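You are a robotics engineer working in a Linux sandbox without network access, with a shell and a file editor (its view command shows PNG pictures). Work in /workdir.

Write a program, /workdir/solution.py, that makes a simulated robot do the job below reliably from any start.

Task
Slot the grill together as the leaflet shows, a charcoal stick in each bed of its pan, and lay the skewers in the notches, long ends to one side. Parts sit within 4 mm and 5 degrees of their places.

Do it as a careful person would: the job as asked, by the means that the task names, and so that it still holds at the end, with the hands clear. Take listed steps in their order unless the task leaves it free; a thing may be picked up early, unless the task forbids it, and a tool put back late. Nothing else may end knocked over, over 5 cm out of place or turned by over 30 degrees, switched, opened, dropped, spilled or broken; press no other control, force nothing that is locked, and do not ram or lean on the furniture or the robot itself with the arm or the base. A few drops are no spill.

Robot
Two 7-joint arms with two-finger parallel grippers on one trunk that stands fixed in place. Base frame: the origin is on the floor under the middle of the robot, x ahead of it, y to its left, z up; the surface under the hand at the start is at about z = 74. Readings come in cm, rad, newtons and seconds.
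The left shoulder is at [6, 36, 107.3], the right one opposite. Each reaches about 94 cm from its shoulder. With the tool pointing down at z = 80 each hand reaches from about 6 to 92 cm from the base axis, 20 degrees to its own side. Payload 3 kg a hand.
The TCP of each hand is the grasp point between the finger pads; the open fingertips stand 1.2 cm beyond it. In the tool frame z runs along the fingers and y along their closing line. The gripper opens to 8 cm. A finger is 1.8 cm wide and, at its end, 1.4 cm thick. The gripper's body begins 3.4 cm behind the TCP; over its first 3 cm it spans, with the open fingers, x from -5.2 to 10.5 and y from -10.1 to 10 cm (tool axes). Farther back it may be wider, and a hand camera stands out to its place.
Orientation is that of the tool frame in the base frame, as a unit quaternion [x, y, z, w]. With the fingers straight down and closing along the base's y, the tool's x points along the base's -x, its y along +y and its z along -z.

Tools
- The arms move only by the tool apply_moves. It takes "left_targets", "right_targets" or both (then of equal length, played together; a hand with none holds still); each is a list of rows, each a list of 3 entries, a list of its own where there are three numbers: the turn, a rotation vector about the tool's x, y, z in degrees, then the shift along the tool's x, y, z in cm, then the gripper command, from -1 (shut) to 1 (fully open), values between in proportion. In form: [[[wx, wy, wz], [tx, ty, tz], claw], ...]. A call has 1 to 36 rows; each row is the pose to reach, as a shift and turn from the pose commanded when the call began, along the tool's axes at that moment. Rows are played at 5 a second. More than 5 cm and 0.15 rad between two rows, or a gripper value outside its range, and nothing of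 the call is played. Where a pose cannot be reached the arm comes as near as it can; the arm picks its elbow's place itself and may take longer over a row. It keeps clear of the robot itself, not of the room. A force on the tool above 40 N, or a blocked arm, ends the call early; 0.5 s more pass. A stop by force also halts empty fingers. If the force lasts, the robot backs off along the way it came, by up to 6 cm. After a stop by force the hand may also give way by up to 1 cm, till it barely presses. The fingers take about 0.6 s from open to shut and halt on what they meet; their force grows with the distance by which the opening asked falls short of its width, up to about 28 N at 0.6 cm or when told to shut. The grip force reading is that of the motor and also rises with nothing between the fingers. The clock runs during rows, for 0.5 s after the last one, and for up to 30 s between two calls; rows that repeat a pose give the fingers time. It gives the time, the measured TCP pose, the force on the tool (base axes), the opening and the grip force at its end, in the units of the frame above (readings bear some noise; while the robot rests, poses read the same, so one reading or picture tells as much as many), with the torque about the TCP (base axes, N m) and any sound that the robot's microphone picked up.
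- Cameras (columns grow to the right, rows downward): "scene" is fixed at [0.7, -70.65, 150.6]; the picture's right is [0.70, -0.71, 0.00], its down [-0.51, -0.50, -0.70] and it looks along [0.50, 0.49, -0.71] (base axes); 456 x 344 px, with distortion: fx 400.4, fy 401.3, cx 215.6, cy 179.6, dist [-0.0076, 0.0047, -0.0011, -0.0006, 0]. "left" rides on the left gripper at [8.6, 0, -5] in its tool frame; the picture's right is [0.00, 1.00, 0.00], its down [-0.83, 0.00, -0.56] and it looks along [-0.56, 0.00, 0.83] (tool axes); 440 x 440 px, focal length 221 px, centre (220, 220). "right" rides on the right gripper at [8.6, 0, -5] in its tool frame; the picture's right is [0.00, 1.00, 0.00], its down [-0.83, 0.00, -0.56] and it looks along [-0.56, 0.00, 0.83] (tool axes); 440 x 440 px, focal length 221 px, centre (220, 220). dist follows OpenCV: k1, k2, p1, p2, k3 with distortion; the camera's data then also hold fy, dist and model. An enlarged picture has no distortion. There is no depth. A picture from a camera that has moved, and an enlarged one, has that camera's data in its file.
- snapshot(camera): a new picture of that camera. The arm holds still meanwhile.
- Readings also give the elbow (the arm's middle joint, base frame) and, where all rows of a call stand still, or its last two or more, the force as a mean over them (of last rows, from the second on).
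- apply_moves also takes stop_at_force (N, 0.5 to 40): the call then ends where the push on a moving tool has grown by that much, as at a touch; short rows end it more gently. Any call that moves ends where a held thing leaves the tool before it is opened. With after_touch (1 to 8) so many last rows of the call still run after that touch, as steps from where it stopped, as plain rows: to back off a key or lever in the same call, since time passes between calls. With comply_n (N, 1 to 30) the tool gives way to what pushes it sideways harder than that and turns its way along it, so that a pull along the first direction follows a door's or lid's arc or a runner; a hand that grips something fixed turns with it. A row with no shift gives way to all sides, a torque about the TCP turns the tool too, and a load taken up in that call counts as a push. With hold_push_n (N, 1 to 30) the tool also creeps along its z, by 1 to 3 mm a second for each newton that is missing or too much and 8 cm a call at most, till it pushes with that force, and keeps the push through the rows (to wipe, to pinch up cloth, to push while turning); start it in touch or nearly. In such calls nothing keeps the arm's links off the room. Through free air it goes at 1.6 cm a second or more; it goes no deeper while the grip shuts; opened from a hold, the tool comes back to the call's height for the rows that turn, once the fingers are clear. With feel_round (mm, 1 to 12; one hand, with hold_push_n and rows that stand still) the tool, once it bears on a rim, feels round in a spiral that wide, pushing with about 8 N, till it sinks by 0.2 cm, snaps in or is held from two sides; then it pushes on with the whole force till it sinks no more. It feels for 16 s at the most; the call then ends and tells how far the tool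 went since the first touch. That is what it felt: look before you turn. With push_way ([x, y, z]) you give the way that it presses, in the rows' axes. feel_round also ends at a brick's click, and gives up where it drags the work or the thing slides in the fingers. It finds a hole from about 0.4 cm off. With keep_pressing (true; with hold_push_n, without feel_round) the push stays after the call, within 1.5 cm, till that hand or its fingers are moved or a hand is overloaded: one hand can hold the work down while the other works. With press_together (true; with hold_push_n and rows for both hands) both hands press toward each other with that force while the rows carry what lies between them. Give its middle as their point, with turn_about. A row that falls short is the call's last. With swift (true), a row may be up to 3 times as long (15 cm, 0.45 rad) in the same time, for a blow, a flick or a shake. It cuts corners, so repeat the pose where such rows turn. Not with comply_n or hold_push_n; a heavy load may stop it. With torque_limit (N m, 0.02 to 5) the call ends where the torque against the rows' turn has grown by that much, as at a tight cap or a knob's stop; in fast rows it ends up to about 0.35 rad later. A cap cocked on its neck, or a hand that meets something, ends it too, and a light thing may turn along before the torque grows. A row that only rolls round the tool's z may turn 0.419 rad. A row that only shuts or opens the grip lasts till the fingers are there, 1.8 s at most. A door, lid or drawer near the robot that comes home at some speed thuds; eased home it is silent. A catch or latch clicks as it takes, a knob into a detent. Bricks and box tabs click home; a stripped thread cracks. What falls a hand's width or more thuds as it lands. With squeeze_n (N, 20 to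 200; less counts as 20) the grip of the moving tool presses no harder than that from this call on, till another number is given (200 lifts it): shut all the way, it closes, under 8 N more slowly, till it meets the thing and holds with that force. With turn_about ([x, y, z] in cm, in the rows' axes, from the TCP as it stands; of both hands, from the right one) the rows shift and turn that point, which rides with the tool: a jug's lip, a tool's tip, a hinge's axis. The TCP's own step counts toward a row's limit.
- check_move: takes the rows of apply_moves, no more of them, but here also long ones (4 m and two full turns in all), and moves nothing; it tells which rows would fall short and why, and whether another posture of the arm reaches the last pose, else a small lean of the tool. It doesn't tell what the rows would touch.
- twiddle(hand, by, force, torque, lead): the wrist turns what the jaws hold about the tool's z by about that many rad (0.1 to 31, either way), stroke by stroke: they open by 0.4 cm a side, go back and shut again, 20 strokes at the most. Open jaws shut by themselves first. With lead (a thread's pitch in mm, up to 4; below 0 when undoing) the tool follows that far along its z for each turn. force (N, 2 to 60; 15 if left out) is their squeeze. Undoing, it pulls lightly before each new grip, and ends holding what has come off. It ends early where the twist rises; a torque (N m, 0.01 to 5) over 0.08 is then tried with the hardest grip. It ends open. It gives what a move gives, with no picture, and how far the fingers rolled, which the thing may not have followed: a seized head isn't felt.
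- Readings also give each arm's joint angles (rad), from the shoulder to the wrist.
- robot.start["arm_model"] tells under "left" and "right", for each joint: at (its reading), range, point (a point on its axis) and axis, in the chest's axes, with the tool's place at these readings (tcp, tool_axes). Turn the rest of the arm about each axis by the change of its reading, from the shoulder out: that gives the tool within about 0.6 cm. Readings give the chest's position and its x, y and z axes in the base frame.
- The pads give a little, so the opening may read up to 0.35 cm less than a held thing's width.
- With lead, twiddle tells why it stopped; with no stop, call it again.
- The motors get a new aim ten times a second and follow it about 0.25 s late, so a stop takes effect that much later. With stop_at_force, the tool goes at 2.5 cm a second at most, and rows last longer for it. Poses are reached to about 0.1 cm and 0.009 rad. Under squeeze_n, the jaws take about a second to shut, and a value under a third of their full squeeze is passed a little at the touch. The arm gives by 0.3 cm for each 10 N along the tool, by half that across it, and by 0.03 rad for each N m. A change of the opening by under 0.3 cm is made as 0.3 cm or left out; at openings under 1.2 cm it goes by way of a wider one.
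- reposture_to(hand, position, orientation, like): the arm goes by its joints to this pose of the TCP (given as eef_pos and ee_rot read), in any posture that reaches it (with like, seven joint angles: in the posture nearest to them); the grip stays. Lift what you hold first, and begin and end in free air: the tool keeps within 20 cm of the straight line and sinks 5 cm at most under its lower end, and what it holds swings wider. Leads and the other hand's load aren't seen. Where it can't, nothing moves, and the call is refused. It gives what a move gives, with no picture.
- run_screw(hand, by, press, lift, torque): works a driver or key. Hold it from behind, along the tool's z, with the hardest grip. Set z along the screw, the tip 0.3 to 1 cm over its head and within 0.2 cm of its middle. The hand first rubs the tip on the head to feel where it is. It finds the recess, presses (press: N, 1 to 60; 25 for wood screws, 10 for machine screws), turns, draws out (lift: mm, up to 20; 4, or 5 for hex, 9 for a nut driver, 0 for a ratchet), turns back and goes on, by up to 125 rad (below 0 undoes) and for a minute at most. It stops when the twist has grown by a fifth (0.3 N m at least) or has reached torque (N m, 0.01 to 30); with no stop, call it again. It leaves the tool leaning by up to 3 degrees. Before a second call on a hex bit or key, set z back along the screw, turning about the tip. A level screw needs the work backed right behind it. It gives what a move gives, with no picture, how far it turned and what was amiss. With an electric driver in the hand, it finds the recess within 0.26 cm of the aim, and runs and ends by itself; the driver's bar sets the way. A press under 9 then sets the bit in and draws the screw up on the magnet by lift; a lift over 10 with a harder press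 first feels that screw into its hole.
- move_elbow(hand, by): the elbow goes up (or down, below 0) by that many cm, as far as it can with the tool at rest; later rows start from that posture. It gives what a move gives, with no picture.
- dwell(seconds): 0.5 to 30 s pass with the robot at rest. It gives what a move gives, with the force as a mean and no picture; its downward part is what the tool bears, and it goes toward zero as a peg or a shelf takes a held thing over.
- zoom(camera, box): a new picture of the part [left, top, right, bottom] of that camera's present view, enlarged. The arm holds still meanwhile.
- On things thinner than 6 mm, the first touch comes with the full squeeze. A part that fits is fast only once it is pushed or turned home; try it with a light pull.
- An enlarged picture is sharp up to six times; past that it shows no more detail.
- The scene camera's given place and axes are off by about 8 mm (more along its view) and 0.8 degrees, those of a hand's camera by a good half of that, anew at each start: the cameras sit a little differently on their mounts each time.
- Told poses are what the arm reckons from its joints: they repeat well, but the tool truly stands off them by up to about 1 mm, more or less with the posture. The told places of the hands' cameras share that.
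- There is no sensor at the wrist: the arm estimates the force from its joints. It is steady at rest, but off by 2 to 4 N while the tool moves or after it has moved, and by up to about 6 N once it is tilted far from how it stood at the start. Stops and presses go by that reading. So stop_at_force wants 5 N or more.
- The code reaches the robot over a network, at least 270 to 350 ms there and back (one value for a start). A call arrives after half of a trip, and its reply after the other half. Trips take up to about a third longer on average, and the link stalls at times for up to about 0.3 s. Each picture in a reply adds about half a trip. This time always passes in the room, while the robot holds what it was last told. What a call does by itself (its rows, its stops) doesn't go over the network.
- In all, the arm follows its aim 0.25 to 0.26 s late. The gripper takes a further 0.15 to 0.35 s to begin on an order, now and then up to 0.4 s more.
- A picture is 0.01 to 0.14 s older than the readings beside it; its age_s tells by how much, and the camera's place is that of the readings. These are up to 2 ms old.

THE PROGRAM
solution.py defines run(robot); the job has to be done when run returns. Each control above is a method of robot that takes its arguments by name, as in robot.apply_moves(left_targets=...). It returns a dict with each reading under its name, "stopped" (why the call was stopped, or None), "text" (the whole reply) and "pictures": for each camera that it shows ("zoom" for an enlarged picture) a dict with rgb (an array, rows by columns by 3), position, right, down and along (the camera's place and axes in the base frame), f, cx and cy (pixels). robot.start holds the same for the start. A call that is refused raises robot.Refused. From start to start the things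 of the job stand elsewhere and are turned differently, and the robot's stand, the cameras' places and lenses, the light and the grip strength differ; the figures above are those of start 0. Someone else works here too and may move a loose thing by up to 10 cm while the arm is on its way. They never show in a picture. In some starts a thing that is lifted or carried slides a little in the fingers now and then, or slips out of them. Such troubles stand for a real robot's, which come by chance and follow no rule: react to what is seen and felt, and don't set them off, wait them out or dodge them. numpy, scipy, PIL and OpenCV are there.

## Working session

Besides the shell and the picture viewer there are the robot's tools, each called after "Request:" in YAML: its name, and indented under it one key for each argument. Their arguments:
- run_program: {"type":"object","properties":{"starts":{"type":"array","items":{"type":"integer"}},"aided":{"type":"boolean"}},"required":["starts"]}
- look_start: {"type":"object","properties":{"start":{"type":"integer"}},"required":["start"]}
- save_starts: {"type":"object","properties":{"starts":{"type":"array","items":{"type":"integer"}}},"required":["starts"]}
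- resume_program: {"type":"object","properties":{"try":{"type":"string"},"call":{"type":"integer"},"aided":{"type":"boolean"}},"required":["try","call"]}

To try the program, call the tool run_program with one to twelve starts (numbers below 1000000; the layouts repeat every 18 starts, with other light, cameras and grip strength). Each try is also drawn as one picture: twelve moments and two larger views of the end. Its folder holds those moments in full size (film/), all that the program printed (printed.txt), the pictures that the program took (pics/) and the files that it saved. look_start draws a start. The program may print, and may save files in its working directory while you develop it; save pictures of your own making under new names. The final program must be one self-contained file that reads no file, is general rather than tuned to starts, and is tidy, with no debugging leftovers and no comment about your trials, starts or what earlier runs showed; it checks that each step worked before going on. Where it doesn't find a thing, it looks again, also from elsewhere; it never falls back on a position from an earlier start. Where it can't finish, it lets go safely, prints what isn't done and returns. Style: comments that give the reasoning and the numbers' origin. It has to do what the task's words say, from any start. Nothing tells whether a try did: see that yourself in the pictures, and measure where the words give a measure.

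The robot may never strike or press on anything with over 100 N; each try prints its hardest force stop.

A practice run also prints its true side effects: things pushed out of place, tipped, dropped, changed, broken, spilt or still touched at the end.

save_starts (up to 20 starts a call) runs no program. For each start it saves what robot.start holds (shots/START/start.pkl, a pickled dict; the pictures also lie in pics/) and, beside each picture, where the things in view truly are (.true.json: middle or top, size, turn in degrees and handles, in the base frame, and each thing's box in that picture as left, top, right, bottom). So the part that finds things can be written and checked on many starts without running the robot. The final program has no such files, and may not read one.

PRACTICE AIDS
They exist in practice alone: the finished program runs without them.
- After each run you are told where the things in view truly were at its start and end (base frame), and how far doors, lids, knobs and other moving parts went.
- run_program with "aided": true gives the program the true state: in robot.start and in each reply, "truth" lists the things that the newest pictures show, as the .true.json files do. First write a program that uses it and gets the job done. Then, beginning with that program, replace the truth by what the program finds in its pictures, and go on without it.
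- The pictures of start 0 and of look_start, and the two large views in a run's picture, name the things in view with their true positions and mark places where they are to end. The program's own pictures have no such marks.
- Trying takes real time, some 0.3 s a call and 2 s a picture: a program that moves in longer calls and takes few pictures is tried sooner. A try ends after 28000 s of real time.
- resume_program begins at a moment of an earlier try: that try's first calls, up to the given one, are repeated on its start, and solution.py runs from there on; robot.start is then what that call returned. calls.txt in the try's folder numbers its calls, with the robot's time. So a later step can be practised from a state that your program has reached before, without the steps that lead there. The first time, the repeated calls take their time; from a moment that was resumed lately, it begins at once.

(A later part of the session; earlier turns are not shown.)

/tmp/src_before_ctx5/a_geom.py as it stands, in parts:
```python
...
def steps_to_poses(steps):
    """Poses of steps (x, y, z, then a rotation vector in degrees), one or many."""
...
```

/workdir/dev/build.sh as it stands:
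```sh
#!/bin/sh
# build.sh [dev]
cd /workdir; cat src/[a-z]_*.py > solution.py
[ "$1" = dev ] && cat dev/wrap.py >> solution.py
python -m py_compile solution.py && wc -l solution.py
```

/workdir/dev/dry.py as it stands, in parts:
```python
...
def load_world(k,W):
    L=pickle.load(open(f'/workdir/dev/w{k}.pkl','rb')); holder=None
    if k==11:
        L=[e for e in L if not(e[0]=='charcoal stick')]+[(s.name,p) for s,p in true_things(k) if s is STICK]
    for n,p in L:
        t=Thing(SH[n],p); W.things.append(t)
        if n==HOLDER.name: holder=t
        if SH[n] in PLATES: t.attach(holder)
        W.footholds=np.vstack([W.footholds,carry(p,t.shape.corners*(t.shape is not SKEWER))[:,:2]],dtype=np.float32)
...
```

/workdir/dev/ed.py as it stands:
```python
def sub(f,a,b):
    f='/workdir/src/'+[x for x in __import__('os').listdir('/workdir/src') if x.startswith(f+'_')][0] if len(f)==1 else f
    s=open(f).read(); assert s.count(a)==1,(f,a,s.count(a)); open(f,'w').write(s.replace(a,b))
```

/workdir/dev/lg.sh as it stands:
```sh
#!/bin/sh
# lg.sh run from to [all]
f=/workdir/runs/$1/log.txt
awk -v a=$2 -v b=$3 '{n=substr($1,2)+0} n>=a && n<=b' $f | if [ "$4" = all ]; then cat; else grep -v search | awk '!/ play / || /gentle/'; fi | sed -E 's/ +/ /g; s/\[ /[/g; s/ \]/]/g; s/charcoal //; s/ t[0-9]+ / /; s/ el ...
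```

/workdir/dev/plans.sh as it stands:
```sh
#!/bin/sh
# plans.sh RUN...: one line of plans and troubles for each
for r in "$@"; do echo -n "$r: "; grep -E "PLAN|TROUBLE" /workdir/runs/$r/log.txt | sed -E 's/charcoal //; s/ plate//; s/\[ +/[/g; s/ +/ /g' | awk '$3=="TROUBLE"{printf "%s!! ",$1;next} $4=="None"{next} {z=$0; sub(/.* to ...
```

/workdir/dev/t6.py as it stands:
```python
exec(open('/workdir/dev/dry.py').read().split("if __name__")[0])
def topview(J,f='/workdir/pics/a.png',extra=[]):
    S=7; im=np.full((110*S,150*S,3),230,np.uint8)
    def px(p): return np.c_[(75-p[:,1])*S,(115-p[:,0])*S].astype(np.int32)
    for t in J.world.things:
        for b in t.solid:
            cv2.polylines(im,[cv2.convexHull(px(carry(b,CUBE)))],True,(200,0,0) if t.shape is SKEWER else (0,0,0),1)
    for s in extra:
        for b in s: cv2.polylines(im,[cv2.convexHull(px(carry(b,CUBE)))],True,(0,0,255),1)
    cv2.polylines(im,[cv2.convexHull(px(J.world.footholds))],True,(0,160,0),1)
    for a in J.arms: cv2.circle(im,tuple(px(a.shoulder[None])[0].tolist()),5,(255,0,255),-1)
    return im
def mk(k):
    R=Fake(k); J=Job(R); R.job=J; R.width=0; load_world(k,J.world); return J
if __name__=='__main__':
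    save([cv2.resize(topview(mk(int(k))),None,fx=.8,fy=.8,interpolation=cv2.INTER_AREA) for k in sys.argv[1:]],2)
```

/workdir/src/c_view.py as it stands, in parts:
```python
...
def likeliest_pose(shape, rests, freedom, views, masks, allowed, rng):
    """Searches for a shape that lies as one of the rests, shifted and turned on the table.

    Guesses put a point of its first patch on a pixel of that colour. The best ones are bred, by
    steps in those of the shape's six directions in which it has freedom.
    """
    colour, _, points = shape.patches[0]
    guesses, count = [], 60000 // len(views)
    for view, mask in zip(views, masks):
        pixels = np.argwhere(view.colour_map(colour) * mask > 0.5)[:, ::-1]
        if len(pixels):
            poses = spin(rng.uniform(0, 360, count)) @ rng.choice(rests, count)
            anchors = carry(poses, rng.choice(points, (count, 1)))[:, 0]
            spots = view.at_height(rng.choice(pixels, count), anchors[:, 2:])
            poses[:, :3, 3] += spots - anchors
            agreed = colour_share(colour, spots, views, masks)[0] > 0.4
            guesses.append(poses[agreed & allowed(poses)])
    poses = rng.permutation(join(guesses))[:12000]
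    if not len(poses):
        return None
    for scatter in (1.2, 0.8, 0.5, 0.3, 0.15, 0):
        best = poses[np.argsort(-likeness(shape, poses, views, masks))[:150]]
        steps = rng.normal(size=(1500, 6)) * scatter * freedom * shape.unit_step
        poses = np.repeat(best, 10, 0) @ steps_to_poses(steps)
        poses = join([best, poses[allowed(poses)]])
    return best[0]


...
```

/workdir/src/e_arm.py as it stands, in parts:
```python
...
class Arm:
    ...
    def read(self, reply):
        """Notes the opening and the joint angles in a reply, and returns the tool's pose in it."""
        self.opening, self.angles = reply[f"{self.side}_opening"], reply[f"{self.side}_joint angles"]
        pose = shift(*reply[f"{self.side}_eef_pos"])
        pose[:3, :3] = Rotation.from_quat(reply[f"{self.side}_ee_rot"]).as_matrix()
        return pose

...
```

```bash
cd /workdir; cat > /tmp/e.py <<'EOF'
exec(open('/workdir/dev/ed.py').read())
sub('c','''        steps = rng.normal(size=(1500, 6)) * scatter * freedom * shape.unit_step
        poses = np.repeat(best, 10, 0) @ steps_to_poses(steps)
''','''        steps = rng.normal(size=(1500, 6)) * scatter * freedom * shape.unit_step
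        poses = np.resize(best, (1500, 4, 4)) @ steps_to_poses(steps)
''')
EOF
python /tmp/e.py; sed -i 's/lambda *: *\(.*\)/&/' dev/dry.py; grep -n "survey" dev/dry.py dev/t7.py; for r in 2 7 13; do echo == $r; grep -E "INJECT|SEARCH|TROUBLE|search .* merit" runs/025_start$r/log.txt | grep -v "^#27 " | sed -E 's/ +/ /g; s/\[ /[/g; s/charcoal //; s/ t[0-9]+ / /' | grep -v "slipped" | cut -c1-140 | head -32; done; dev/lg.sh 025_start7 165 173 all | cut -c1-220 | tail -8
```

```text
dev/dry.py:31:    J.survey=lambda *a:[J.park(a) for a in J.arms]; J.look=lambda *a,**k:None; J.watch=lambda *a:None; J.world.measure=lambda *a:None
== 2
#86 INJECT pan [53.33 -8.82 89.4 ] y82.7
#109 search pan [53.75 -10.71 74.06] y95.3 up [-0. -0. 1.] merit 1.51 err [0.05 0.09 -0.74] 1.2s
#109 SEARCH pan [54.11 -10.69 74.61] y95.6 up [-0.19 -0.02 0.98] merit 1.71 err [0.18 0.08 -0.21] 1.2s
#144 INJECT stick [55.55 25.9 86.11] y-82.8
#168 search stick [55.27 33.36 75.49] y-80.9 up [-0. 0. 1.] merit 1.92 err [-0.03 0.06 -0.01] 0.4s
#168 SEARCH stick [55.28 33.42 75.38] y98.0 up [0.05 0.07 1. ] merit 1.93 err [-0.02 0.12 -0.12] 0.4s
#179 INJECT stick [58.12 28.2 86.33] y-65.2
#202 search stick [59.03 33.46 75.48] y156.5 up [0. -0. 1.] merit 1.93 err [0.03 0.06 -0.02] 0.4s
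#202 SEARCH stick [59.05 33.51 75.37] y-23.2 up [-0.07 -0.24 0.97] merit 1.94 err [0.05 0.11 -0.13] 0.5s
#319 INJECT side plate [59.35 18.45 82.14] y-3.8
#441 INJECT skewer [74.21 -34.58 79.34] y-102.3
#466 search skewer [74.2 -34.48 76.06] y-102.3 up [0. 0.02 1. ] merit 1.86 err [8.43 3.94 0.01] 0.6s
#466 SEARCH skewer [74.15 -34.47 76.13] y-102.1 up [0. 0.01 1. ] merit 1.87 err [8.4 3.95 0.07] 0.6s
#520 INJECT skewer [63.11 -40.12 82.57] y-98.4
#545 search skewer [65.18 -41.57 76.08] y-103.9 up [0. 0.01 1. ] merit 1.75 err [0.03 0.07 -0.01] 0.6s
#545 SEARCH skewer [65.04 -41.62 76.35] y-102.8 up [-0.01 -0.03 1. ] merit 1.75 err [-0.06 0.01 0.14] 0.7s
#556 INJECT skewer [38.73 -41.32 80.28] y66.9
#581 SEARCH skewer none 1.3s
#601 SEARCH skewer none 2.0s
#607 TROUBLE the skewer is not where it should be
#626 search skewer [69.66 -38.05 76.08] y-99.3 up [0. 0.02 1. ] merit 1.82 err [0.05 0.04 0.03] 0.6s
#626 SEARCH skewer none 1.3s
#626 SEARCH skewer [69.57 -38.08 76.23] y-98.9 up [0. 0. 1.] merit 1.78 err [-0.02 0.01 0.15] 0.8s
#626 SEARCH skewer none 0.1s
#646 SEARCH skewer none 0.1s
#687 TROUBLE no skewer is to be seen
#704 SEARCH skewer none 0.1s
#724 SEARCH skewer none 0.1s
#724 TROUBLE no skewer is to be seen
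#740 SEARCH skewer none 0.1s
#762 SEARCH skewer none 0.2s
#762 TROUBLE no skewer is to be seen
== 7
#37 INJECT end plate [58.46 25.84 83.57] y-5.0
#115 INJECT pan [59.13 5.95 89.05] y-100.5
#138 search pan [54.4 2.53 74. ] y-94.0 up [0. -0. 1.] merit 1.16 err [-0.2 0.43 -2.1 ] 1.5s
#138 SEARCH pan [54.37 2.32 76.02] y86.6 up [-0.07 -0.15 0.99] merit 1.66 err [-0.32 0.05 -0.1 ] 1.3s
#172 TROUBLE the right arm did not get where it was sent
#193 search stick [44.3 21.73 75.49] y-98.3 up [0. 0. 1.] merit 1.57 err [-0.1 0.03 -0.01] 0.4s
#193 SEARCH stick [44.28 21.73 75.41] y81.2 up [-0.36 0.07 0.93] merit 1.43 err [-0.12 0.03 -0.09] 0.4s
#226 INJECT stick [59.82 51. 87.43] y144.0
#251 search stick [62.55 55.07 75.49] y-33.6 up [0. 0. 1.] merit 1.85 err [-0.15 -0.03 -0.01] 0.4s
#251 SEARCH stick [62.6 55.17 75.28] y-32.3 up [0.05 0.01 1. ] merit 1.93 err [-0.1 0.07 -0.22] 0.4s
#371 INJECT skewer [68.36 -23.44 85.72] y-76.4
#397 search skewer [68.63 -24.3 76.08] y-94.9 up [0. 0.02 1. ] merit 1.49 err [-0.24 -0.03 0.03] 0.7s
#397 SEARCH skewer [68.57 -24.41 76.3 ] y-95.2 up [0. 0.01 1. ] merit 1.59 err [-0.31 -0.14 0.22] 0.7s
#430 INJECT skewer [49.83 -28.06 79.92] y-81.9
#455 search skewer [49.62 -28.04 76.12] y-81.9 up [-0. 0.02 1. ] merit 1.55 err [-0.34 0.04 0.08] 0.7s
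#455 SEARCH skewer [49.66 -28.01 76.33] y-82.2 up [-0. 0.01 1. ] merit 1.62 err [-0.31 0.07 0.26] 0.8s
#466 INJECT skewer [53.48 -28.58 80.83] y-98.6
#491 search skewer [53.26 -28.91 76.14] y-99.3 up [0. 0.02 1. ] merit 1.68 err [-0.25 -0.02 0.1 ] 0.7s
#491 SEARCH skewer [53.25 -28.88 76.4 ] y-99.2 up [0. 0.01 1. ] merit 1.70 err [-0.26 0.01 0.33] 0.6s
== 13
#39 INJECT stick [75.31 3.72 81.6 ] y-85.3
#65 search base [70.82 -15.85 73.95] y89.7 up [0. -0. 1.] merit 1.63 err [0.02 0.15 -0.05] 1.2s
#65 SEARCH base [70.76 -15.84 74.01] y-90.7 up [0.01 0. 1. ] merit 1.64 err [-0.01 0.17 0.01] 1.3s
#65 search stick [71.66 3.47 75.5 ] y91.7 up [0. -0. 1.] merit 1.88 err [-0.04 -0.03 -0. ] 0.6s
#65 SEARCH stick [71.66 3.46 75.48] y91.2 up [-0.05 -0. 1. ] merit 1.87 err [-0.04 -0.04 -0.02] 0.7s
#168 INJECT pan [56.5 -18.37 87.79] y106.0
#192 search pan [57.94 -17.37 73.94] y83.7 up [0. 0. 1.] merit 1.67 err [-0.06 0.13 -0.06] 1.0s
#192 SEARCH pan [57.98 -17.38 73.9 ] y-96.1 up [-0.01 0. 1. ] merit 1.68 err [-0.02 0.12 -0.1 ] 1.0s
#264 INJECT stick [57.03 35.47 82.44] y156.4
#288 search stick [57.17 36.28 75.49] y-56.2 up [0. 0. 1.] merit 1.78 err [-0.03 -0.02 -0.01] 0.5s
#288 SEARCH stick [57.18 36.31 75.37] y123.7 up [0.11 0.05 0.99] merit 1.79 err [-0.02 0.01 -0.13] 0.5s
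#423 INJECT skewer [61.21 -39.87 86.65] y-68.3
#448 search skewer [70.21 -36.76 76.05] y-85.2 up [-0. 0. 1.] merit 1.69 err [0.17 0. -0.04] 0.7s
#448 SEARCH skewer [70.13 -36.79 76.16] y-85.9 up [-0. 0.03 1. ] merit 1.72 err [0.06 -0.03 0.15] 0.8s
#518 INJECT skewer [44.77 -43.57 78.91] y103.6
#543 search skewer [44.69 -42.8 76.07] y102.9 up [0. -0.01 1. ] merit 1.73 err [0.19 0.07 0.01] 0.6s
#543 SEARCH skewer [44.69 -42.76 76.06] y103.1 up [0. -0.01 1. ] merit 1.72 err [0.18 0.11 -0. ] 0.6s
#575 INJECT skewer [68.41 -39.97 83.56] y-84.3
#600 search skewer [68.27 -40.08 76.14] y-65.0 up [-0.01 0.02 1. ] merit 1.62 err [-1.19 -3.14 0.19] 0.7s
#600 SEARCH skewer [68.23 -40.03 76.27] y-64.9 up [-0.01 0.01 1. ] merit 1.63 err [-1.23 -3.08 0.32] 0.8s
#614 TROUBLE the skewer is not where it should be
#633 SEARCH skewer none 1.4s
#654 SEARCH skewer none 0.3s
#656 TROUBLE the skewer is not where it should be
#684 search skewer [67.57 -40.22 76.13] y-63.0 up [-0. 0. 1.] merit 1.66 err [-0.5 -3.13 0.14] 1.0s
#684 SEARCH skewer [67.56 -40.21 76.24] y-63.0 up [0. -0. 1.] merit 1.67 err [-0.51 -3.12 0.23] 0.7s
#684 SEARCH skewer [67.62 -40.32 76.19] y-63.0 up [-0. 0.01 1. ] merit 1.68 err [-0.45 -3.23 0.22] 0.7s
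#684 search skewer [68.74 -36.87 76.1 ] y-72.7 up [0.01 -0.03 1. ] merit 1.53 err [0.17 0.02 -0.01] 0.9s
#684 SEARCH skewer [68.57 -36.9 76.52] y-70.9 up [0.04 -0.11 0.99] merit 1.64 err [0.09 0.04 0.15] 0.7s
#168 play r 3 [43.12 22.66 79.23] y-97.2 off 0.14 0.3 op 5.16 F [0.9, -0.8, 0.4] 
#169 play r 10 [43.12 22.66 76.12] y-97.2 off 0.13 0.3 op 5.16 F [0.7, 0.5, 1.3]
#170 play r 2 [43.12 22.66 76.12] y-97.2 off 0.12 0.3 op 3.36 F [0.7, 0.5, 1.3] 
#171 play r 3 [43.12 22.66 78.12] y-97.2 off 0.10 0.4 op 3.36 F [1.1, -0.7, -1.2] 
#172 REPLY stopped in row 5 (right hand): the held thing left the tool; the commanded pose is now the measured one []
#172 play r 9 [45.47 17.23 80.06] y-63.7 off 3.58 19.6 op 2.34 F [0.3, -1.1, 1.2] 
#172 TROUBLE the right arm did not get where it was sent
#173 play r 2 [44.21 20.35 78.84] y-82.6 off 0.02 0.0 op 0.0 F [1.0, -0.4, -0.7] 
```

```bash
cd /workdir; sed -i 's/J.survey=lambda \*a:/J.survey=lambda *a,**k:/' dev/dry.py; dev/build.sh dev; python dev/dry.py q 6 2>&1 | tail -1
```

```text
1844 solution.py
6 Lc>6 Rk>1 RB>0 Re0 Le0 Rp0 Lc1 Lc1 Rc1 Lc>5 Lc1 Rs0 Rs0 Rk0 Rk0 Rk0 Rk0 Rk0 Rk1 Rk0 calls 326 rows 3226 22s
```

Request:
run_program:
  starts: [36,37,38,39,40,41]
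  aided: true

```text
start 36: the program ran to its end; ended at 1323 s after 450 calls; force stops 0; side effects: none; picture: runs/026_start36/film.png
truly, at the start (base frame, cm): grill base middle [55.5, -15.0, 76.0], turned -90.0 degrees; grill end plate middle [51.7, 8.3, 79.8], turned -83.0 degrees; notched side plate middle [50.7, 16.3, 78.6], turned 7.0 degrees; grill end plate middle [52.2, 4.4, 79.8], turned -83.0 degrees; notched side plate middle [51.2, 12.3, 78.6], turned 7.0 degrees; charcoal pan middle [40.6, -14.2, 75.2], turned -96.0 degrees; charcoal stick middle [32.0, 13.5, 75.5], turned 11.0 degrees; charcoal stick middle [60.0, 35.4, 75.5], turned -92.0 degrees; charcoal stick middle [53.6, 24.1, 75.5], turned -108.0 degrees; charcoal stick middle [76.9, 0.3, 75.5], turned 138.0 degrees; pork skewer middle [34.9, -48.5, 76.1], turned -3.0 degrees; pork skewer middle [53.4, -33.1, 75.1], turned -90.0 degrees; pork skewer middle [43.5, -49.0, 76.1], turned -3.0 degrees; pork skewer middle [29.6, -17.8, 75.1], turned 171.0 degrees; pork skewer middle [52.1, -49.5, 76.1], turned -3.0 degrees; pork skewer middle [56.4, -49.7, 76.1], turned -3.0 degrees
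truly, at the end (base frame, cm): grill base middle [55.5, -15.0, 76.0], turned -90.0 degrees; grill end plate middle [55.6, -2.4, 80.6], turned -90.0 degrees; notched side plate middle [50.7, 16.1, 78.6], turned 7.0 degrees; grill end plate middle [55.4, -27.5, 80.6], turned -90.0 degrees; notched side plate middle [67.8, -16.5, 74.1], turned -91.0 degrees; charcoal pan middle [55.4, -14.9, 81.7], turned -90.0 degrees; charcoal stick middle [55.1, -6.1, 82.4], turned -90.0 degrees; charcoal stick middle [55.4, -23.1, 82.4], turned -89.0 degrees; charcoal stick middle [55.0, -12.2, 82.4], turned -91.0 degrees; charcoal stick middle [55.3, -17.6, 82.4], turned 89.0 degrees; pork skewer middle [34.9, -48.5, 76.1], turned -3.0 degrees; pork skewer middle [30.3, 1.4, 75.1], turned -60.0 degrees; pork skewer middle [43.5, -49.0, 76.1], turned -3.0 degrees; pork skewer middle [29.6, -17.8, 75.1], turned 171.0 degrees; pork skewer middle [52.1, -49.5, 76.1], turned -3.0 degrees; pork skewer middle [56.4, -49.7, 76.1], turned -3.0 degrees
#245 Trouble: the side plate slipped out of the fingers.
#302 Trouble: there is no way to get a charcoal stick to its place.
#342 Trouble: there is no way to get a charcoal stick to its place.
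#378 Trouble: there is no way to get a charcoal stick to its place.
#414 Trouble: there is no way to get a charcoal stick to its place.
#450 Trouble: there is no way to get a charcoal stick to its place.
Not done: 1 x charcoal stick, 2 x side plate, 7 x skewer.
calls 450 time 1322 cpu 284

start 37: the program ran to its end; ended at 1076 s after 433 calls; force stops 0; side effects: none; picture: runs/026_start37/film.png
truly, at the start (base frame, cm): grill base middle [67.6, -4.0, 76.0], turned -85.0 degrees; grill end plate middle [57.5, 20.7, 79.8], turned -86.0 degrees; notched side plate middle [56.9, 28.7, 78.6], turned 4.0 degrees; grill end plate middle [57.8, 16.7, 79.8], turned -86.0 degrees; notched side plate middle [57.2, 24.7, 78.6], turned 4.0 degrees; charcoal pan middle [47.3, -1.7, 75.2], turned -107.0 degrees; charcoal stick middle [82.9, 39.3, 75.5], turned 84.0 degrees; charcoal stick middle [86.3, 5.7, 75.5], turned -47.0 degrees; charcoal stick middle [46.6, 39.2, 75.5], turned -47.0 degrees; charcoal stick middle [78.3, 17.7, 75.5], turned 18.0 degrees; pork skewer middle [45.1, -36.9, 76.1], turned 4.0 degrees; pork skewer middle [49.3, -36.6, 76.1], turned 4.0 degrees; pork skewer middle [53.6, -36.2, 76.1], turned 4.0 degrees; pork skewer middle [57.9, -35.9, 76.1], turned 4.0 degrees; pork skewer middle [62.2, -35.6, 76.1], turned 4.0 degrees; pork skewer middle [66.5, -35.3, 76.1], turned 4.0 degrees
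truly, at the end (base frame, cm): grill base middle [67.6, -4.0, 76.0], turned -85.0 degrees; grill end plate middle [66.6, 8.4, 80.6], turned -85.0 degrees; notched side plate middle [63.1, -4.4, 84.4], turned -85.0 degrees; grill end plate middle [68.6, -16.5, 80.6], turned -85.0 degrees; notched side plate middle [72.1, -3.7, 84.4], turned -85.0 degrees; charcoal pan middle [67.5, -4.1, 81.7], turned -85.0 degrees; charcoal stick middle [68.2, -12.4, 82.4], turned 96.0 degrees; charcoal stick middle [66.7, 4.1, 82.4], turned 95.0 degrees; charcoal stick middle [67.3, -1.4, 82.4], turned -86.0 degrees; charcoal stick middle [67.8, -6.9, 82.4], turned -85.0 degrees; pork skewer middle [64.8, -7.7, 87.6], turned -85.0 degrees; pork skewer middle [64.5, -4.3, 87.6], turned -85.0 degrees; pork skewer middle [64.3, -0.9, 87.6], turned -85.0 degrees; pork skewer middle [65.0, -11.1, 87.6], turned -85.0 degrees; pork skewer middle [65.3, -14.5, 87.6], turned -85.0 degrees; pork skewer middle [63.8, 5.9, 87.6], turned -85.0 degrees
#128 Trouble: the charcoal stick slipped out of the fingers.
The grill is built and laid.
calls 433 time 1076 cpu 73

start 38: the program ran to its end; ended at 1144 s after 437 calls; force stops 0; side effects: none; picture: runs/026_start38/film.png
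truly, at the start (base frame, cm): grill base middle [65.2, -9.0, 76.0], turned -84.0 degrees; grill end plate middle [59.1, 14.8, 79.8], turned -94.0 degrees; notched side plate middle [59.6, 22.7, 78.6], turned -4.0 degrees; grill end plate middle [58.8, 10.8, 79.8], turned -94.0 degrees; notched side plate middle [59.3, 18.8, 78.6], turned -4.0 degrees; charcoal pan middle [48.7, -9.2, 75.2], turned 83.0 degrees; charcoal stick middle [79.3, 30.7, 75.5], turned 45.0 degrees; charcoal stick middle [43.6, 11.1, 75.5], turned -139.0 degrees; charcoal stick middle [57.0, 32.1, 75.5], turned -3.0 degrees; charcoal stick middle [82.3, 18.4, 75.5], turned 13.0 degrees; pork skewer middle [48.0, -39.9, 76.1], turned -5.0 degrees; pork skewer middle [42.2, -38.2, 75.1], turned 178.0 degrees; pork skewer middle [56.6, -40.7, 76.1], turned -5.0 degrees; pork skewer middle [60.8, -41.1, 76.1], turned -5.0 degrees; pork skewer middle [65.1, -41.5, 76.1], turned -5.0 degrees; pork skewer middle [69.4, -41.9, 76.1], turned -5.0 degrees
truly, at the end (base frame, cm): grill base middle [65.2, -9.0, 76.0], turned -84.0 degrees; grill end plate middle [64.0, 3.4, 80.6], turned -84.0 degrees; notched side plate middle [60.7, -9.4, 84.4], turned -84.0 degrees; grill end plate middle [66.5, -21.4, 80.6], turned -84.0 degrees; notched side plate middle [69.7, -8.5, 84.4], turned -84.0 degrees; charcoal pan middle [65.3, -9.1, 81.7], turned 96.0 degrees; charcoal stick middle [65.6, -12.0, 82.4], turned 97.0 degrees; charcoal stick middle [65.0, -6.4, 82.4], turned -84.0 degrees; charcoal stick middle [66.2, -17.2, 82.4], turned 96.0 degrees; charcoal stick middle [64.5, -0.9, 82.4], turned 96.0 degrees; pork skewer middle [61.2, 0.9, 87.6], turned -84.0 degrees; pork skewer middle [63.0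, -19.5, 87.6], turned -84.0 degrees; pork skewer middle [62.8, -16.1, 87.6], turned -84.0 degrees; pork skewer middle [62.1, -9.3, 87.6], turned -84.0 degrees; pork skewer middle [62.5, -12.7, 87.6], turned -84.0 degrees; pork skewer middle [61.8, -5.9, 87.6], turned -84.0 degrees
#102 Trouble: the charcoal stick is not where it should be.
#214 Trouble: the side plate slipped out of the fingers.
The grill is built and laid.
calls 437 time 1143 cpu 89

start 39: the program ran to its end; ended at 1486 s after 553 calls; force stops 0; side effects: none; picture: runs/026_start39/film.png
truly, at the start (base frame, cm): grill base middle [62.7, 3.8, 76.0], turned -91.0 degrees; grill end plate middle [57.0, 33.1, 79.8], turned -105.0 degrees; notched side plate middle [59.2, 40.8, 78.6], turned -15.0 degrees; grill end plate middle [56.0, 29.2, 79.8], turned -105.0 degrees; notched side plate middle [58.1, 36.9, 78.6], turned -15.0 degrees; charcoal pan middle [47.6, 6.2, 75.2], turned -93.0 degrees; charcoal stick middle [43.1, 25.0, 75.5], turned -66.0 degrees; charcoal stick middle [64.7, 55.9, 75.5], turned -164.0 degrees; charcoal stick middle [81.3, 19.0, 75.5], turned 144.0 degrees; charcoal stick middle [70.9, 27.0, 75.5], turned 169.0 degrees; pork skewer middle [42.7, -28.7, 75.2], turned 81.0 degrees; pork skewer middle [51.6, -27.3, 76.1], turned 3.0 degrees; pork skewer middle [55.9, -27.1, 76.1], turned 3.0 degrees; pork skewer middle [60.2, -26.9, 76.1], turned 3.0 degrees; pork skewer middle [64.5, -26.7, 76.1], turned 3.0 degrees; pork skewer middle [68.8, -26.5, 76.1], turned 3.0 degrees
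truly, at the end (base frame, cm): grill base middle [62.7, 3.8, 76.0], turned -91.0 degrees; grill end plate middle [62.8, 16.3, 80.6], turned -91.0 degrees; notched side plate middle [58.2, 3.8, 84.4], turned -91.0 degrees; grill end plate middle [62.5, -8.7, 80.6], turned -91.0 degrees; notched side plate middle [67.2, 3.7, 84.4], turned -91.0 degrees; charcoal pan middle [62.6, 3.6, 81.7], turned -91.0 degrees; charcoal stick middle [62.7, 0.8, 82.4], turned -91.0 degrees; charcoal stick middle [62.7, 6.3, 82.4], turned 89.0 degrees; charcoal stick middle [62.6, -4.6, 82.4], turned 89.0 degrees; charcoal stick middle [62.8, 11.8, 82.4], turned 89.0 degrees; pork skewer middle [43.9, -29.0, 75.1], turned -179.0 degrees; pork skewer middle [59.6, 10.6, 87.6], turned -90.0 degrees; pork skewer middle [59.7, 7.2, 87.6], turned -90.0 degrees; pork skewer middle [59.5, -3.0, 87.6], turned -90.0 degrees; pork skewer middle [59.6, 14.0, 87.6], turned -90.0 degrees; pork skewer middle [59.7, 0.4, 87.6], turned -90.0 degrees
#273 Trouble: the fingers missed the skewer.
#369 Trouble: the skewer slipped out of the fingers.
#428 Trouble: there is no way to get a skewer to its place.
#445 Trouble: there is no way to get a skewer to its place.
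#481 Trouble: there is no way to get a skewer to its place.
#517 Trouble: there is no way to get a skewer to its place.
#553 Trouble: there is no way to get a skewer to its place.
Not done: 1 x skewer.
calls 553 time 1485 cpu 198

start 40: the program ran to its end; ended at 1071 s after 417 calls; force stops 0; side effects: none; picture: runs/026_start40/film.png
truly, at the start (base frame, cm): grill base middle [54.9, -3.5, 76.0], turned -83.0 degrees; grill end plate middle [48.1, 21.1, 79.8], turned -96.0 degrees; notched side plate middle [48.9, 29.1, 78.6], turned -6.0 degrees; grill end plate middle [47.6, 17.1, 79.8], turned -96.0 degrees; notched side plate middle [48.5, 25.1, 78.6], turned -6.0 degrees; charcoal pan middle [39.4, -5.8, 75.2], turned -90.0 degrees; charcoal stick middle [60.4, 36.6, 75.5], turned -90.0 degrees; charcoal stick middle [38.3, 42.1, 75.5], turned -173.0 degrees; charcoal stick middle [49.8, 44.1, 75.5], turned 149.0 degrees; charcoal stick middle [70.2, 2.4, 75.5], turned -130.0 degrees; pork skewer middle [30.7, -25.2, 75.1], turned 178.0 degrees; pork skewer middle [41.0, -39.6, 76.1], turned -174.0 degrees; pork skewer middle [45.7, -39.6, 76.1], turned 2.0 degrees; pork skewer middle [50.0, -39.4, 76.1], turned 2.0 degrees; pork skewer middle [50.0, -23.9, 75.1], turned 83.0 degrees; pork skewer middle [58.6, -39.1, 76.1], turned 2.0 degrees
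truly, at the end (base frame, cm): grill base middle [54.9, -3.5, 76.0], turned -83.0 degrees; grill end plate middle [53.4, 8.9, 80.6], turned -83.0 degrees; notched side plate middle [50.4, -4.0, 84.4], turned -83.0 degrees; grill end plate middle [56.4, -15.9, 80.6], turned -83.0 degrees; notched side plate middle [59.3, -3.0, 84.4], turned -83.0 degrees; charcoal pan middle [54.8, -3.4, 81.7], turned -83.0 degrees; charcoal stick middle [53.8, 4.8, 82.4], turned -84.0 degrees; charcoal stick middle [54.6, -0.7, 82.4], turned 97.0 degrees; charcoal stick middle [55.2, -6.3, 82.4], turned 97.0 degrees; charcoal stick middle [55.9, -11.7, 82.4], turned -83.0 degrees; pork skewer middle [53.0, -14.0, 87.6], turned -83.0 degrees; pork skewer middle [52.1, -7.3, 87.6], turned -83.0 degrees; pork skewer middle [52.6, -10.6, 87.6], turned -83.0 degrees; pork skewer middle [51.7, -3.9, 87.6], turned -83.0 degrees; pork skewer middle [50.6, 6.3, 87.6], turned -83.0 degrees; pork skewer middle [51.0, 2.9, 87.6], turned -83.0 degrees
The grill is built and laid.
calls 417 time 1071 cpu 68

start 41: the program ran to its end; ended at 1015 s after 398 calls; force stops 0; side effects: none; picture: runs/026_start41/film.png
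truly, at the start (base frame, cm): grill base middle [69.7, -2.1, 76.0], turned 95.0 degrees; grill end plate middle [58.1, 26.4, 79.8], turned -94.0 degrees; notched side plate middle [58.7, 34.4, 78.6], turned -4.0 degrees; grill end plate middle [57.8, 22.4, 79.8], turned -94.0 degrees; notched side plate middle [58.4, 30.4, 78.6], turned -4.0 degrees; charcoal pan middle [47.2, -3.2, 75.2], turned -91.0 degrees; charcoal stick middle [78.9, 30.6, 75.5], turned -127.0 degrees; charcoal stick middle [49.7, 16.0, 75.5], turned 91.0 degrees; charcoal stick middle [67.1, 47.5, 75.5], turned 158.0 degrees; charcoal stick middle [52.5, 50.8, 75.5], turned -153.0 degrees; pork skewer middle [42.0, -30.4, 75.2], turned 75.0 degrees; pork skewer middle [50.2, -32.5, 76.1], turned -5.0 degrees; pork skewer middle [54.5, -27.5, 76.1], turned -2.0 degrees; pork skewer middle [58.8, -33.2, 76.1], turned -5.0 degrees; pork skewer middle [63.1, -33.5, 76.1], turned -5.0 degrees; pork skewer middle [67.4, -33.8, 76.1], turned -5.0 degrees
truly, at the end (base frame, cm): grill base middle [69.7, -2.1, 76.0], turned 95.0 degrees; grill end plate middle [68.6, 10.3, 80.6], turned -85.0 degrees; notched side plate middle [65.2, -2.5, 84.4], turned -85.0 degrees; grill end plate middle [70.7, -14.6, 80.6], turned -85.0 degrees; notched side plate middle [74.1, -1.7, 84.4], turned -85.0 degrees; charcoal pan middle [69.6, -2.1, 81.7], turned -85.0 degrees; charcoal stick middle [68.9, 6.2, 82.4], turned -85.0 degrees; charcoal stick middle [69.4, 0.6, 82.4], turned 94.0 degrees; charcoal stick middle [70.3, -10.4, 82.4], turned 95.0 degrees; charcoal stick middle [69.9, -5.0, 82.4], turned 95.0 degrees; pork skewer middle [67.5, -12.5, 87.6], turned -70.0 degrees; pork skewer middle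 [66.5, -2.4, 87.6], turned -85.0 degrees; pork skewer middle [67.1, -9.2, 87.6], turned -85.0 degrees; pork skewer middle [66.8, -5.8, 87.6], turned -85.0 degrees; pork skewer middle [66.2, 1.0, 87.6], turned -85.0 degrees; pork skewer middle [66.0, 4.4, 87.6], turned -85.0 degrees
The grill is built and laid.
calls 398 time 1014 cpu 90
```

```bash
cd /workdir; dev/plans.sh 026_start36 026_start37 026_start38 026_start39; dev/lg.sh 026_start36 238 246 all | cut -c1-140; echo; dev/lg.sh 026_start37 126 128 all | cut -c1-120;  dev/lg.sh 026_start38 212 214 all | cut -c1-120; echo; dev/lg.sh 026_start39 262 273 all | cut -c1-140;  dev/lg.sh 026_start39 362 370 all | cut -c1-140; grep -E "SEARCH|search" runs/026_start39/log.txt | grep -v "^#27 " | cut -c1-150
```

```text
026_start36: #27Rsk> #43Ren #65Ren #88Lpa #110Lst #131Lst #151Lst> #167Lst #187Rst> #208Lst #229Rsi #245!! #284Lst #302!! #342!! #378!! #414!! #450!! 
026_start37: #27Lst> #46Ren #70Ren #92Lpa #115Lst #128!! #147Lst #165Lst #185Lst #206Lst #226Lsi #248Lsi #270Rsk #292Rsk #314Rsk #334Rsk #356Rsk #376Rsk #396Rsk 
026_start38: #27Ren #49Ren #71Lpa #94Lst #102!! #120Lst #139Lst #161Lst #181Lst #201Rsi #214!! #235Rsi #257Lsi #279Rsk #300Rsk #320Rsk #340Rsk #362Rsk #382Rsk #402Rsk 
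026_start39: #27Lst> #42Len #65Len #86Lpa #108Lst #129Rst #152Lst #176Lst #196Lsi #218Lsi #240Rsk #260Rsk #273!! #292Rsk #311Rsk #333Rsk #353Rsk #358Rsk> #369!! #389Rsk #408Rsk #428!! #445!! #481!! #517!! #553!! 
#238 play r 4 [51.16 12.68 88.36] y7.3 off 0.12 0.5 op 1.97 F [-1.1, 0.8, 0.8] 
#239 fit side plate 1 [51.22 12.15 74.97] y7.3 step [-0.01 -0.23 0 -0.67 -0.01 -0.01] sup 0.99 err [0. -0.02 0.16]
#240 play r 3 [51.16 12.61 88.39] y7.3 off 0.10 0.2 op 1.97 F [-1.5, 0.2, 0.9] 
#241 play r 23 [51.2 12.34 80.36] y7.3 off 0.06 0.2 op 1.97 F [-0.5, 0.3, 1.0]
#242 play r 2 [51.2 12.34 80.36] y7.3 off 0.05 0.2 op 0.29 F [-0.9, 1.4, 1.0] 
#243 play r 4 [51.2 12.34 84.36] y7.3 off 0.23 0.2 op 0.26 F [-0.6, 0.3, -6.0] 
#244 play r 6 [51.23 12.34 94.14] y7.5 off 0.18 0.0 op 0.26 F [0.1, -0.8, -4.6] 
#245 REPLY stopped in row 21 (right hand): the held thing left the tool; the commanded pose is now the measured one []
#245 play r 21 [60.03 -15.11 94.14] y-90.1 off 0.19 0.6 op 0.0 F [0.0, 0.7, 0.0] 
#245 TROUBLE the side plate slipped out of the fingers
#246 play r 2 [60.07 -14.93 94.09] y-89.6 off 0.01 0.1 op 0.0 F [0.2, 1.0, 0.2] 

#126 play l 2 [82.8 39.27 76.1] y173.7 off 0.07 0.5 op 3.34 F [-1.2, 1.1, 0.6] 
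#127 play l 3 [82.8 39.27 78.6] y173.7 off 0.06 0.4 op 3.46 F [-1.0, -0.2, -0.7] 
#128 REPLY stopped in row 1 (left hand): the held thing left the tool; the commanded pose is now the measured one []
#128 play l 5 [82.8 39.27 86.1] y173.7 off 7.24 0.5 op 1.03 F [-0.6, 0.4, 0.5] 
#128 TROUBLE the stick slipped out of the fingers
#212 play r 23 [59.26 18.65 80.33] y-3.5 off 0.11 0.3 op 1.82 F [-1.7, 1.5, 0.8]
#213 play r 2 [59.26 18.65 80.33] y-3.5 off 0.19 0.1 op 0.3 F [-1.7, 3.1, 1.2] 
#214 REPLY stopped in row 4 (right hand): the held thing left the tool; the commanded pose is now the measured one []
#214 play r 4 [59.21 18.79 84.21] y-3.4 off 0.06 0.3 op 0.0 F [-0.9, 1.4, 0.0] 
#214 TROUBLE the side plate slipped out of the fingers

#262 play r 19 [51.01 -30. 109.94] y-180.0 off 0.16 0.3 op 1.48 F [1.1, 0.5, 1.4] 
#263 REPOSTURE right [0.162, -0.147, -0.038, 2.119, 0.026, 1.428, 0.117] [50.91 -29.92 110.05] y180.0
#264 play r 19 [60.52 -29.83 92.] y92.7 off 0.14 0.5 op 2.57 F [1.3, 0.9, 1.8] 
#265 play r 5 [60.52 -29.83 84.69] y92.7 off 0.06 0.2 op 2.57 F [0.7, 1.5, 2.5] 
#266 fit skewer 1 [60.13 -23.81 76.07] y-87.2 step [0.18 -0.11 0.02 0 0.05 0.09] sup 0.92 err [0.09 -0.06 -0.03]
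#267 play r 3 [60.44 -30.11 84.79] y92.8 off 0.10 0.3 op 2.57 F [0.4, 1.2, 2.0] 
#268 play r 16 [60.44 -30.11 79.57] y92.8 off 0.10 0.3 op 2.57 F [0.4, -1.2, 2.2]
#269 fit skewer 1 [60.19 -22.86 76.02] y-86.0 step [-0.95 0.1 -0.03 -0.01 0.95 1.21] sup 0.76 err [4.51 1.1 -0.13]
#269 fit skewer 1 [58.11 -23.15 76.05] y-86.2 step [-0.76 -1.99 0 -0.05 5.03 1.06] sup 0.66 err [2.42 0.82 -0.33]
#270 play r 3 [60.63 -29.2 79.61] y94.0 off 0.24 0.2 op 2.57 F [0.3, -1.5, 1.9] 
#271 play r 10 [60.62 -29.15 76.42] y94.0 off 0.07 0.2 op 2.57 F [-0.7, -0.1, 1.8]
#272 play r 2 [60.62 -29.15 76.42] y94.0 off 0.09 0.3 op 0.0 F [-0.8, -0.3, 1.3] 
#273 play r 2 [60.62 -29.15 76.42] y94.0 off 0.09 0.3 op 2.59 F [-0.8, -0.2, 1.3] 
#273 TROUBLE the fingers missed the skewer
#362 fit skewer 1 [42.28 -31.83 75.06] y79.2 step [-0.17 0.09 0.01 0 -0.5 -0.7] sup 0.87 err [0.07 -0.03 -0.11]
#363 play r 3 [41.31 -36.91 83.73] y79.2 off 0.11 0.3 op 2.56 F [-1.6, -0.2, 1.1] 
#364 play r 16 [41.32 -36.87 78.51] y79.2 off 0.13 0.3 op 2.56 F [-0.1, -0.9, 1.7]
#365 fit skewer 1 [42.28 -31.83 75.07] y79.3 step [-0.01 -0.01 0.02 0. -0.86 0.05] sup 0.67 err [0.07 -0.04 -0.09]
#365 fit skewer 1 [42.28 -31.86 75.08] y79.3 step [-0.03 0 0.03 0. -1.6 0.1] sup 0.67 err [0.06 -0.06 -0.03]
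#366 play r 3 [41.33 -36.9 78.55] y79.3 off 0.16 0.4 op 2.56 F [-0.6, -0.4, 3.3] 
#367 play r 10 [41.33 -36.85 75.49] y79.3 off 0.03 0.2 op 2.56 F [1.2, -1.1, 2.2]
#368 play r 2 [41.33 -36.85 75.49] y79.3 off 0.01 0.2 op 0.77 F [1.2, -1.1, 2.2] 
#369 REPLY stopped in row 4 (right hand): the held thing left the tool; the commanded pose is now the measured one []
#369 play r 4 [41.33 -36.85 78.49] y79.3 off 0.06 0.2 op 0.07 F [0.2, -2.3, 0.8] 
#369 TROUBLE the skewer slipped out of the fingers
#370 play r 2 [41.33 -36.85 78.49] y79.3 off 0.04 0.2 op 0.07 F [0.0, -2.3, 0.6] 
#292 t720 search skewer [ 65.36 -23.55  76.08] y-83.6 up [-0.    0.01  1.  ] merit 1.71 err [0.21 0.02 0.02] 0.9s
#292 t720 SEARCH skewer [ 65.28 -23.36  76.38] y-83.3 up [ 0.   -0.01  1.  ] merit 1.79 err [0.15 0.21 0.23] 1.1s
#389 t981 search skewer [ 44.22 -31.97  75.05] y91.1 up [ 0. -0.  1.] merit 1.68 err [ 0.26  0.18 -0.05] 0.8s
#389 t981 SEARCH skewer [ 44.36 -32.11  75.57] y91.7 up [-0.    0.04  1.  ] merit 1.61 err [0.36 0.04 0.36] 0.9s
#389 t981 SEARCH skewer [ 65.64 -23.58  76.2 ] y-83.2 up [ 0.   -0.01  1.  ] merit 1.72 err [ 0.21 -0.01  0.07] 1.0s
#389 t981 search skewer [ 65.66 -23.54  76.08] y-83.4 up [-0.  0.  1.] merit 1.70 err [ 0.22  0.03 -0.01] 1.2s
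#389 t981 SEARCH skewer [ 65.58 -23.66  76.49] y-82.7 up [ 0.01 -0.05  1.  ] merit 1.73 err [ 0.18 -0.09  0.24] 1.2s
```

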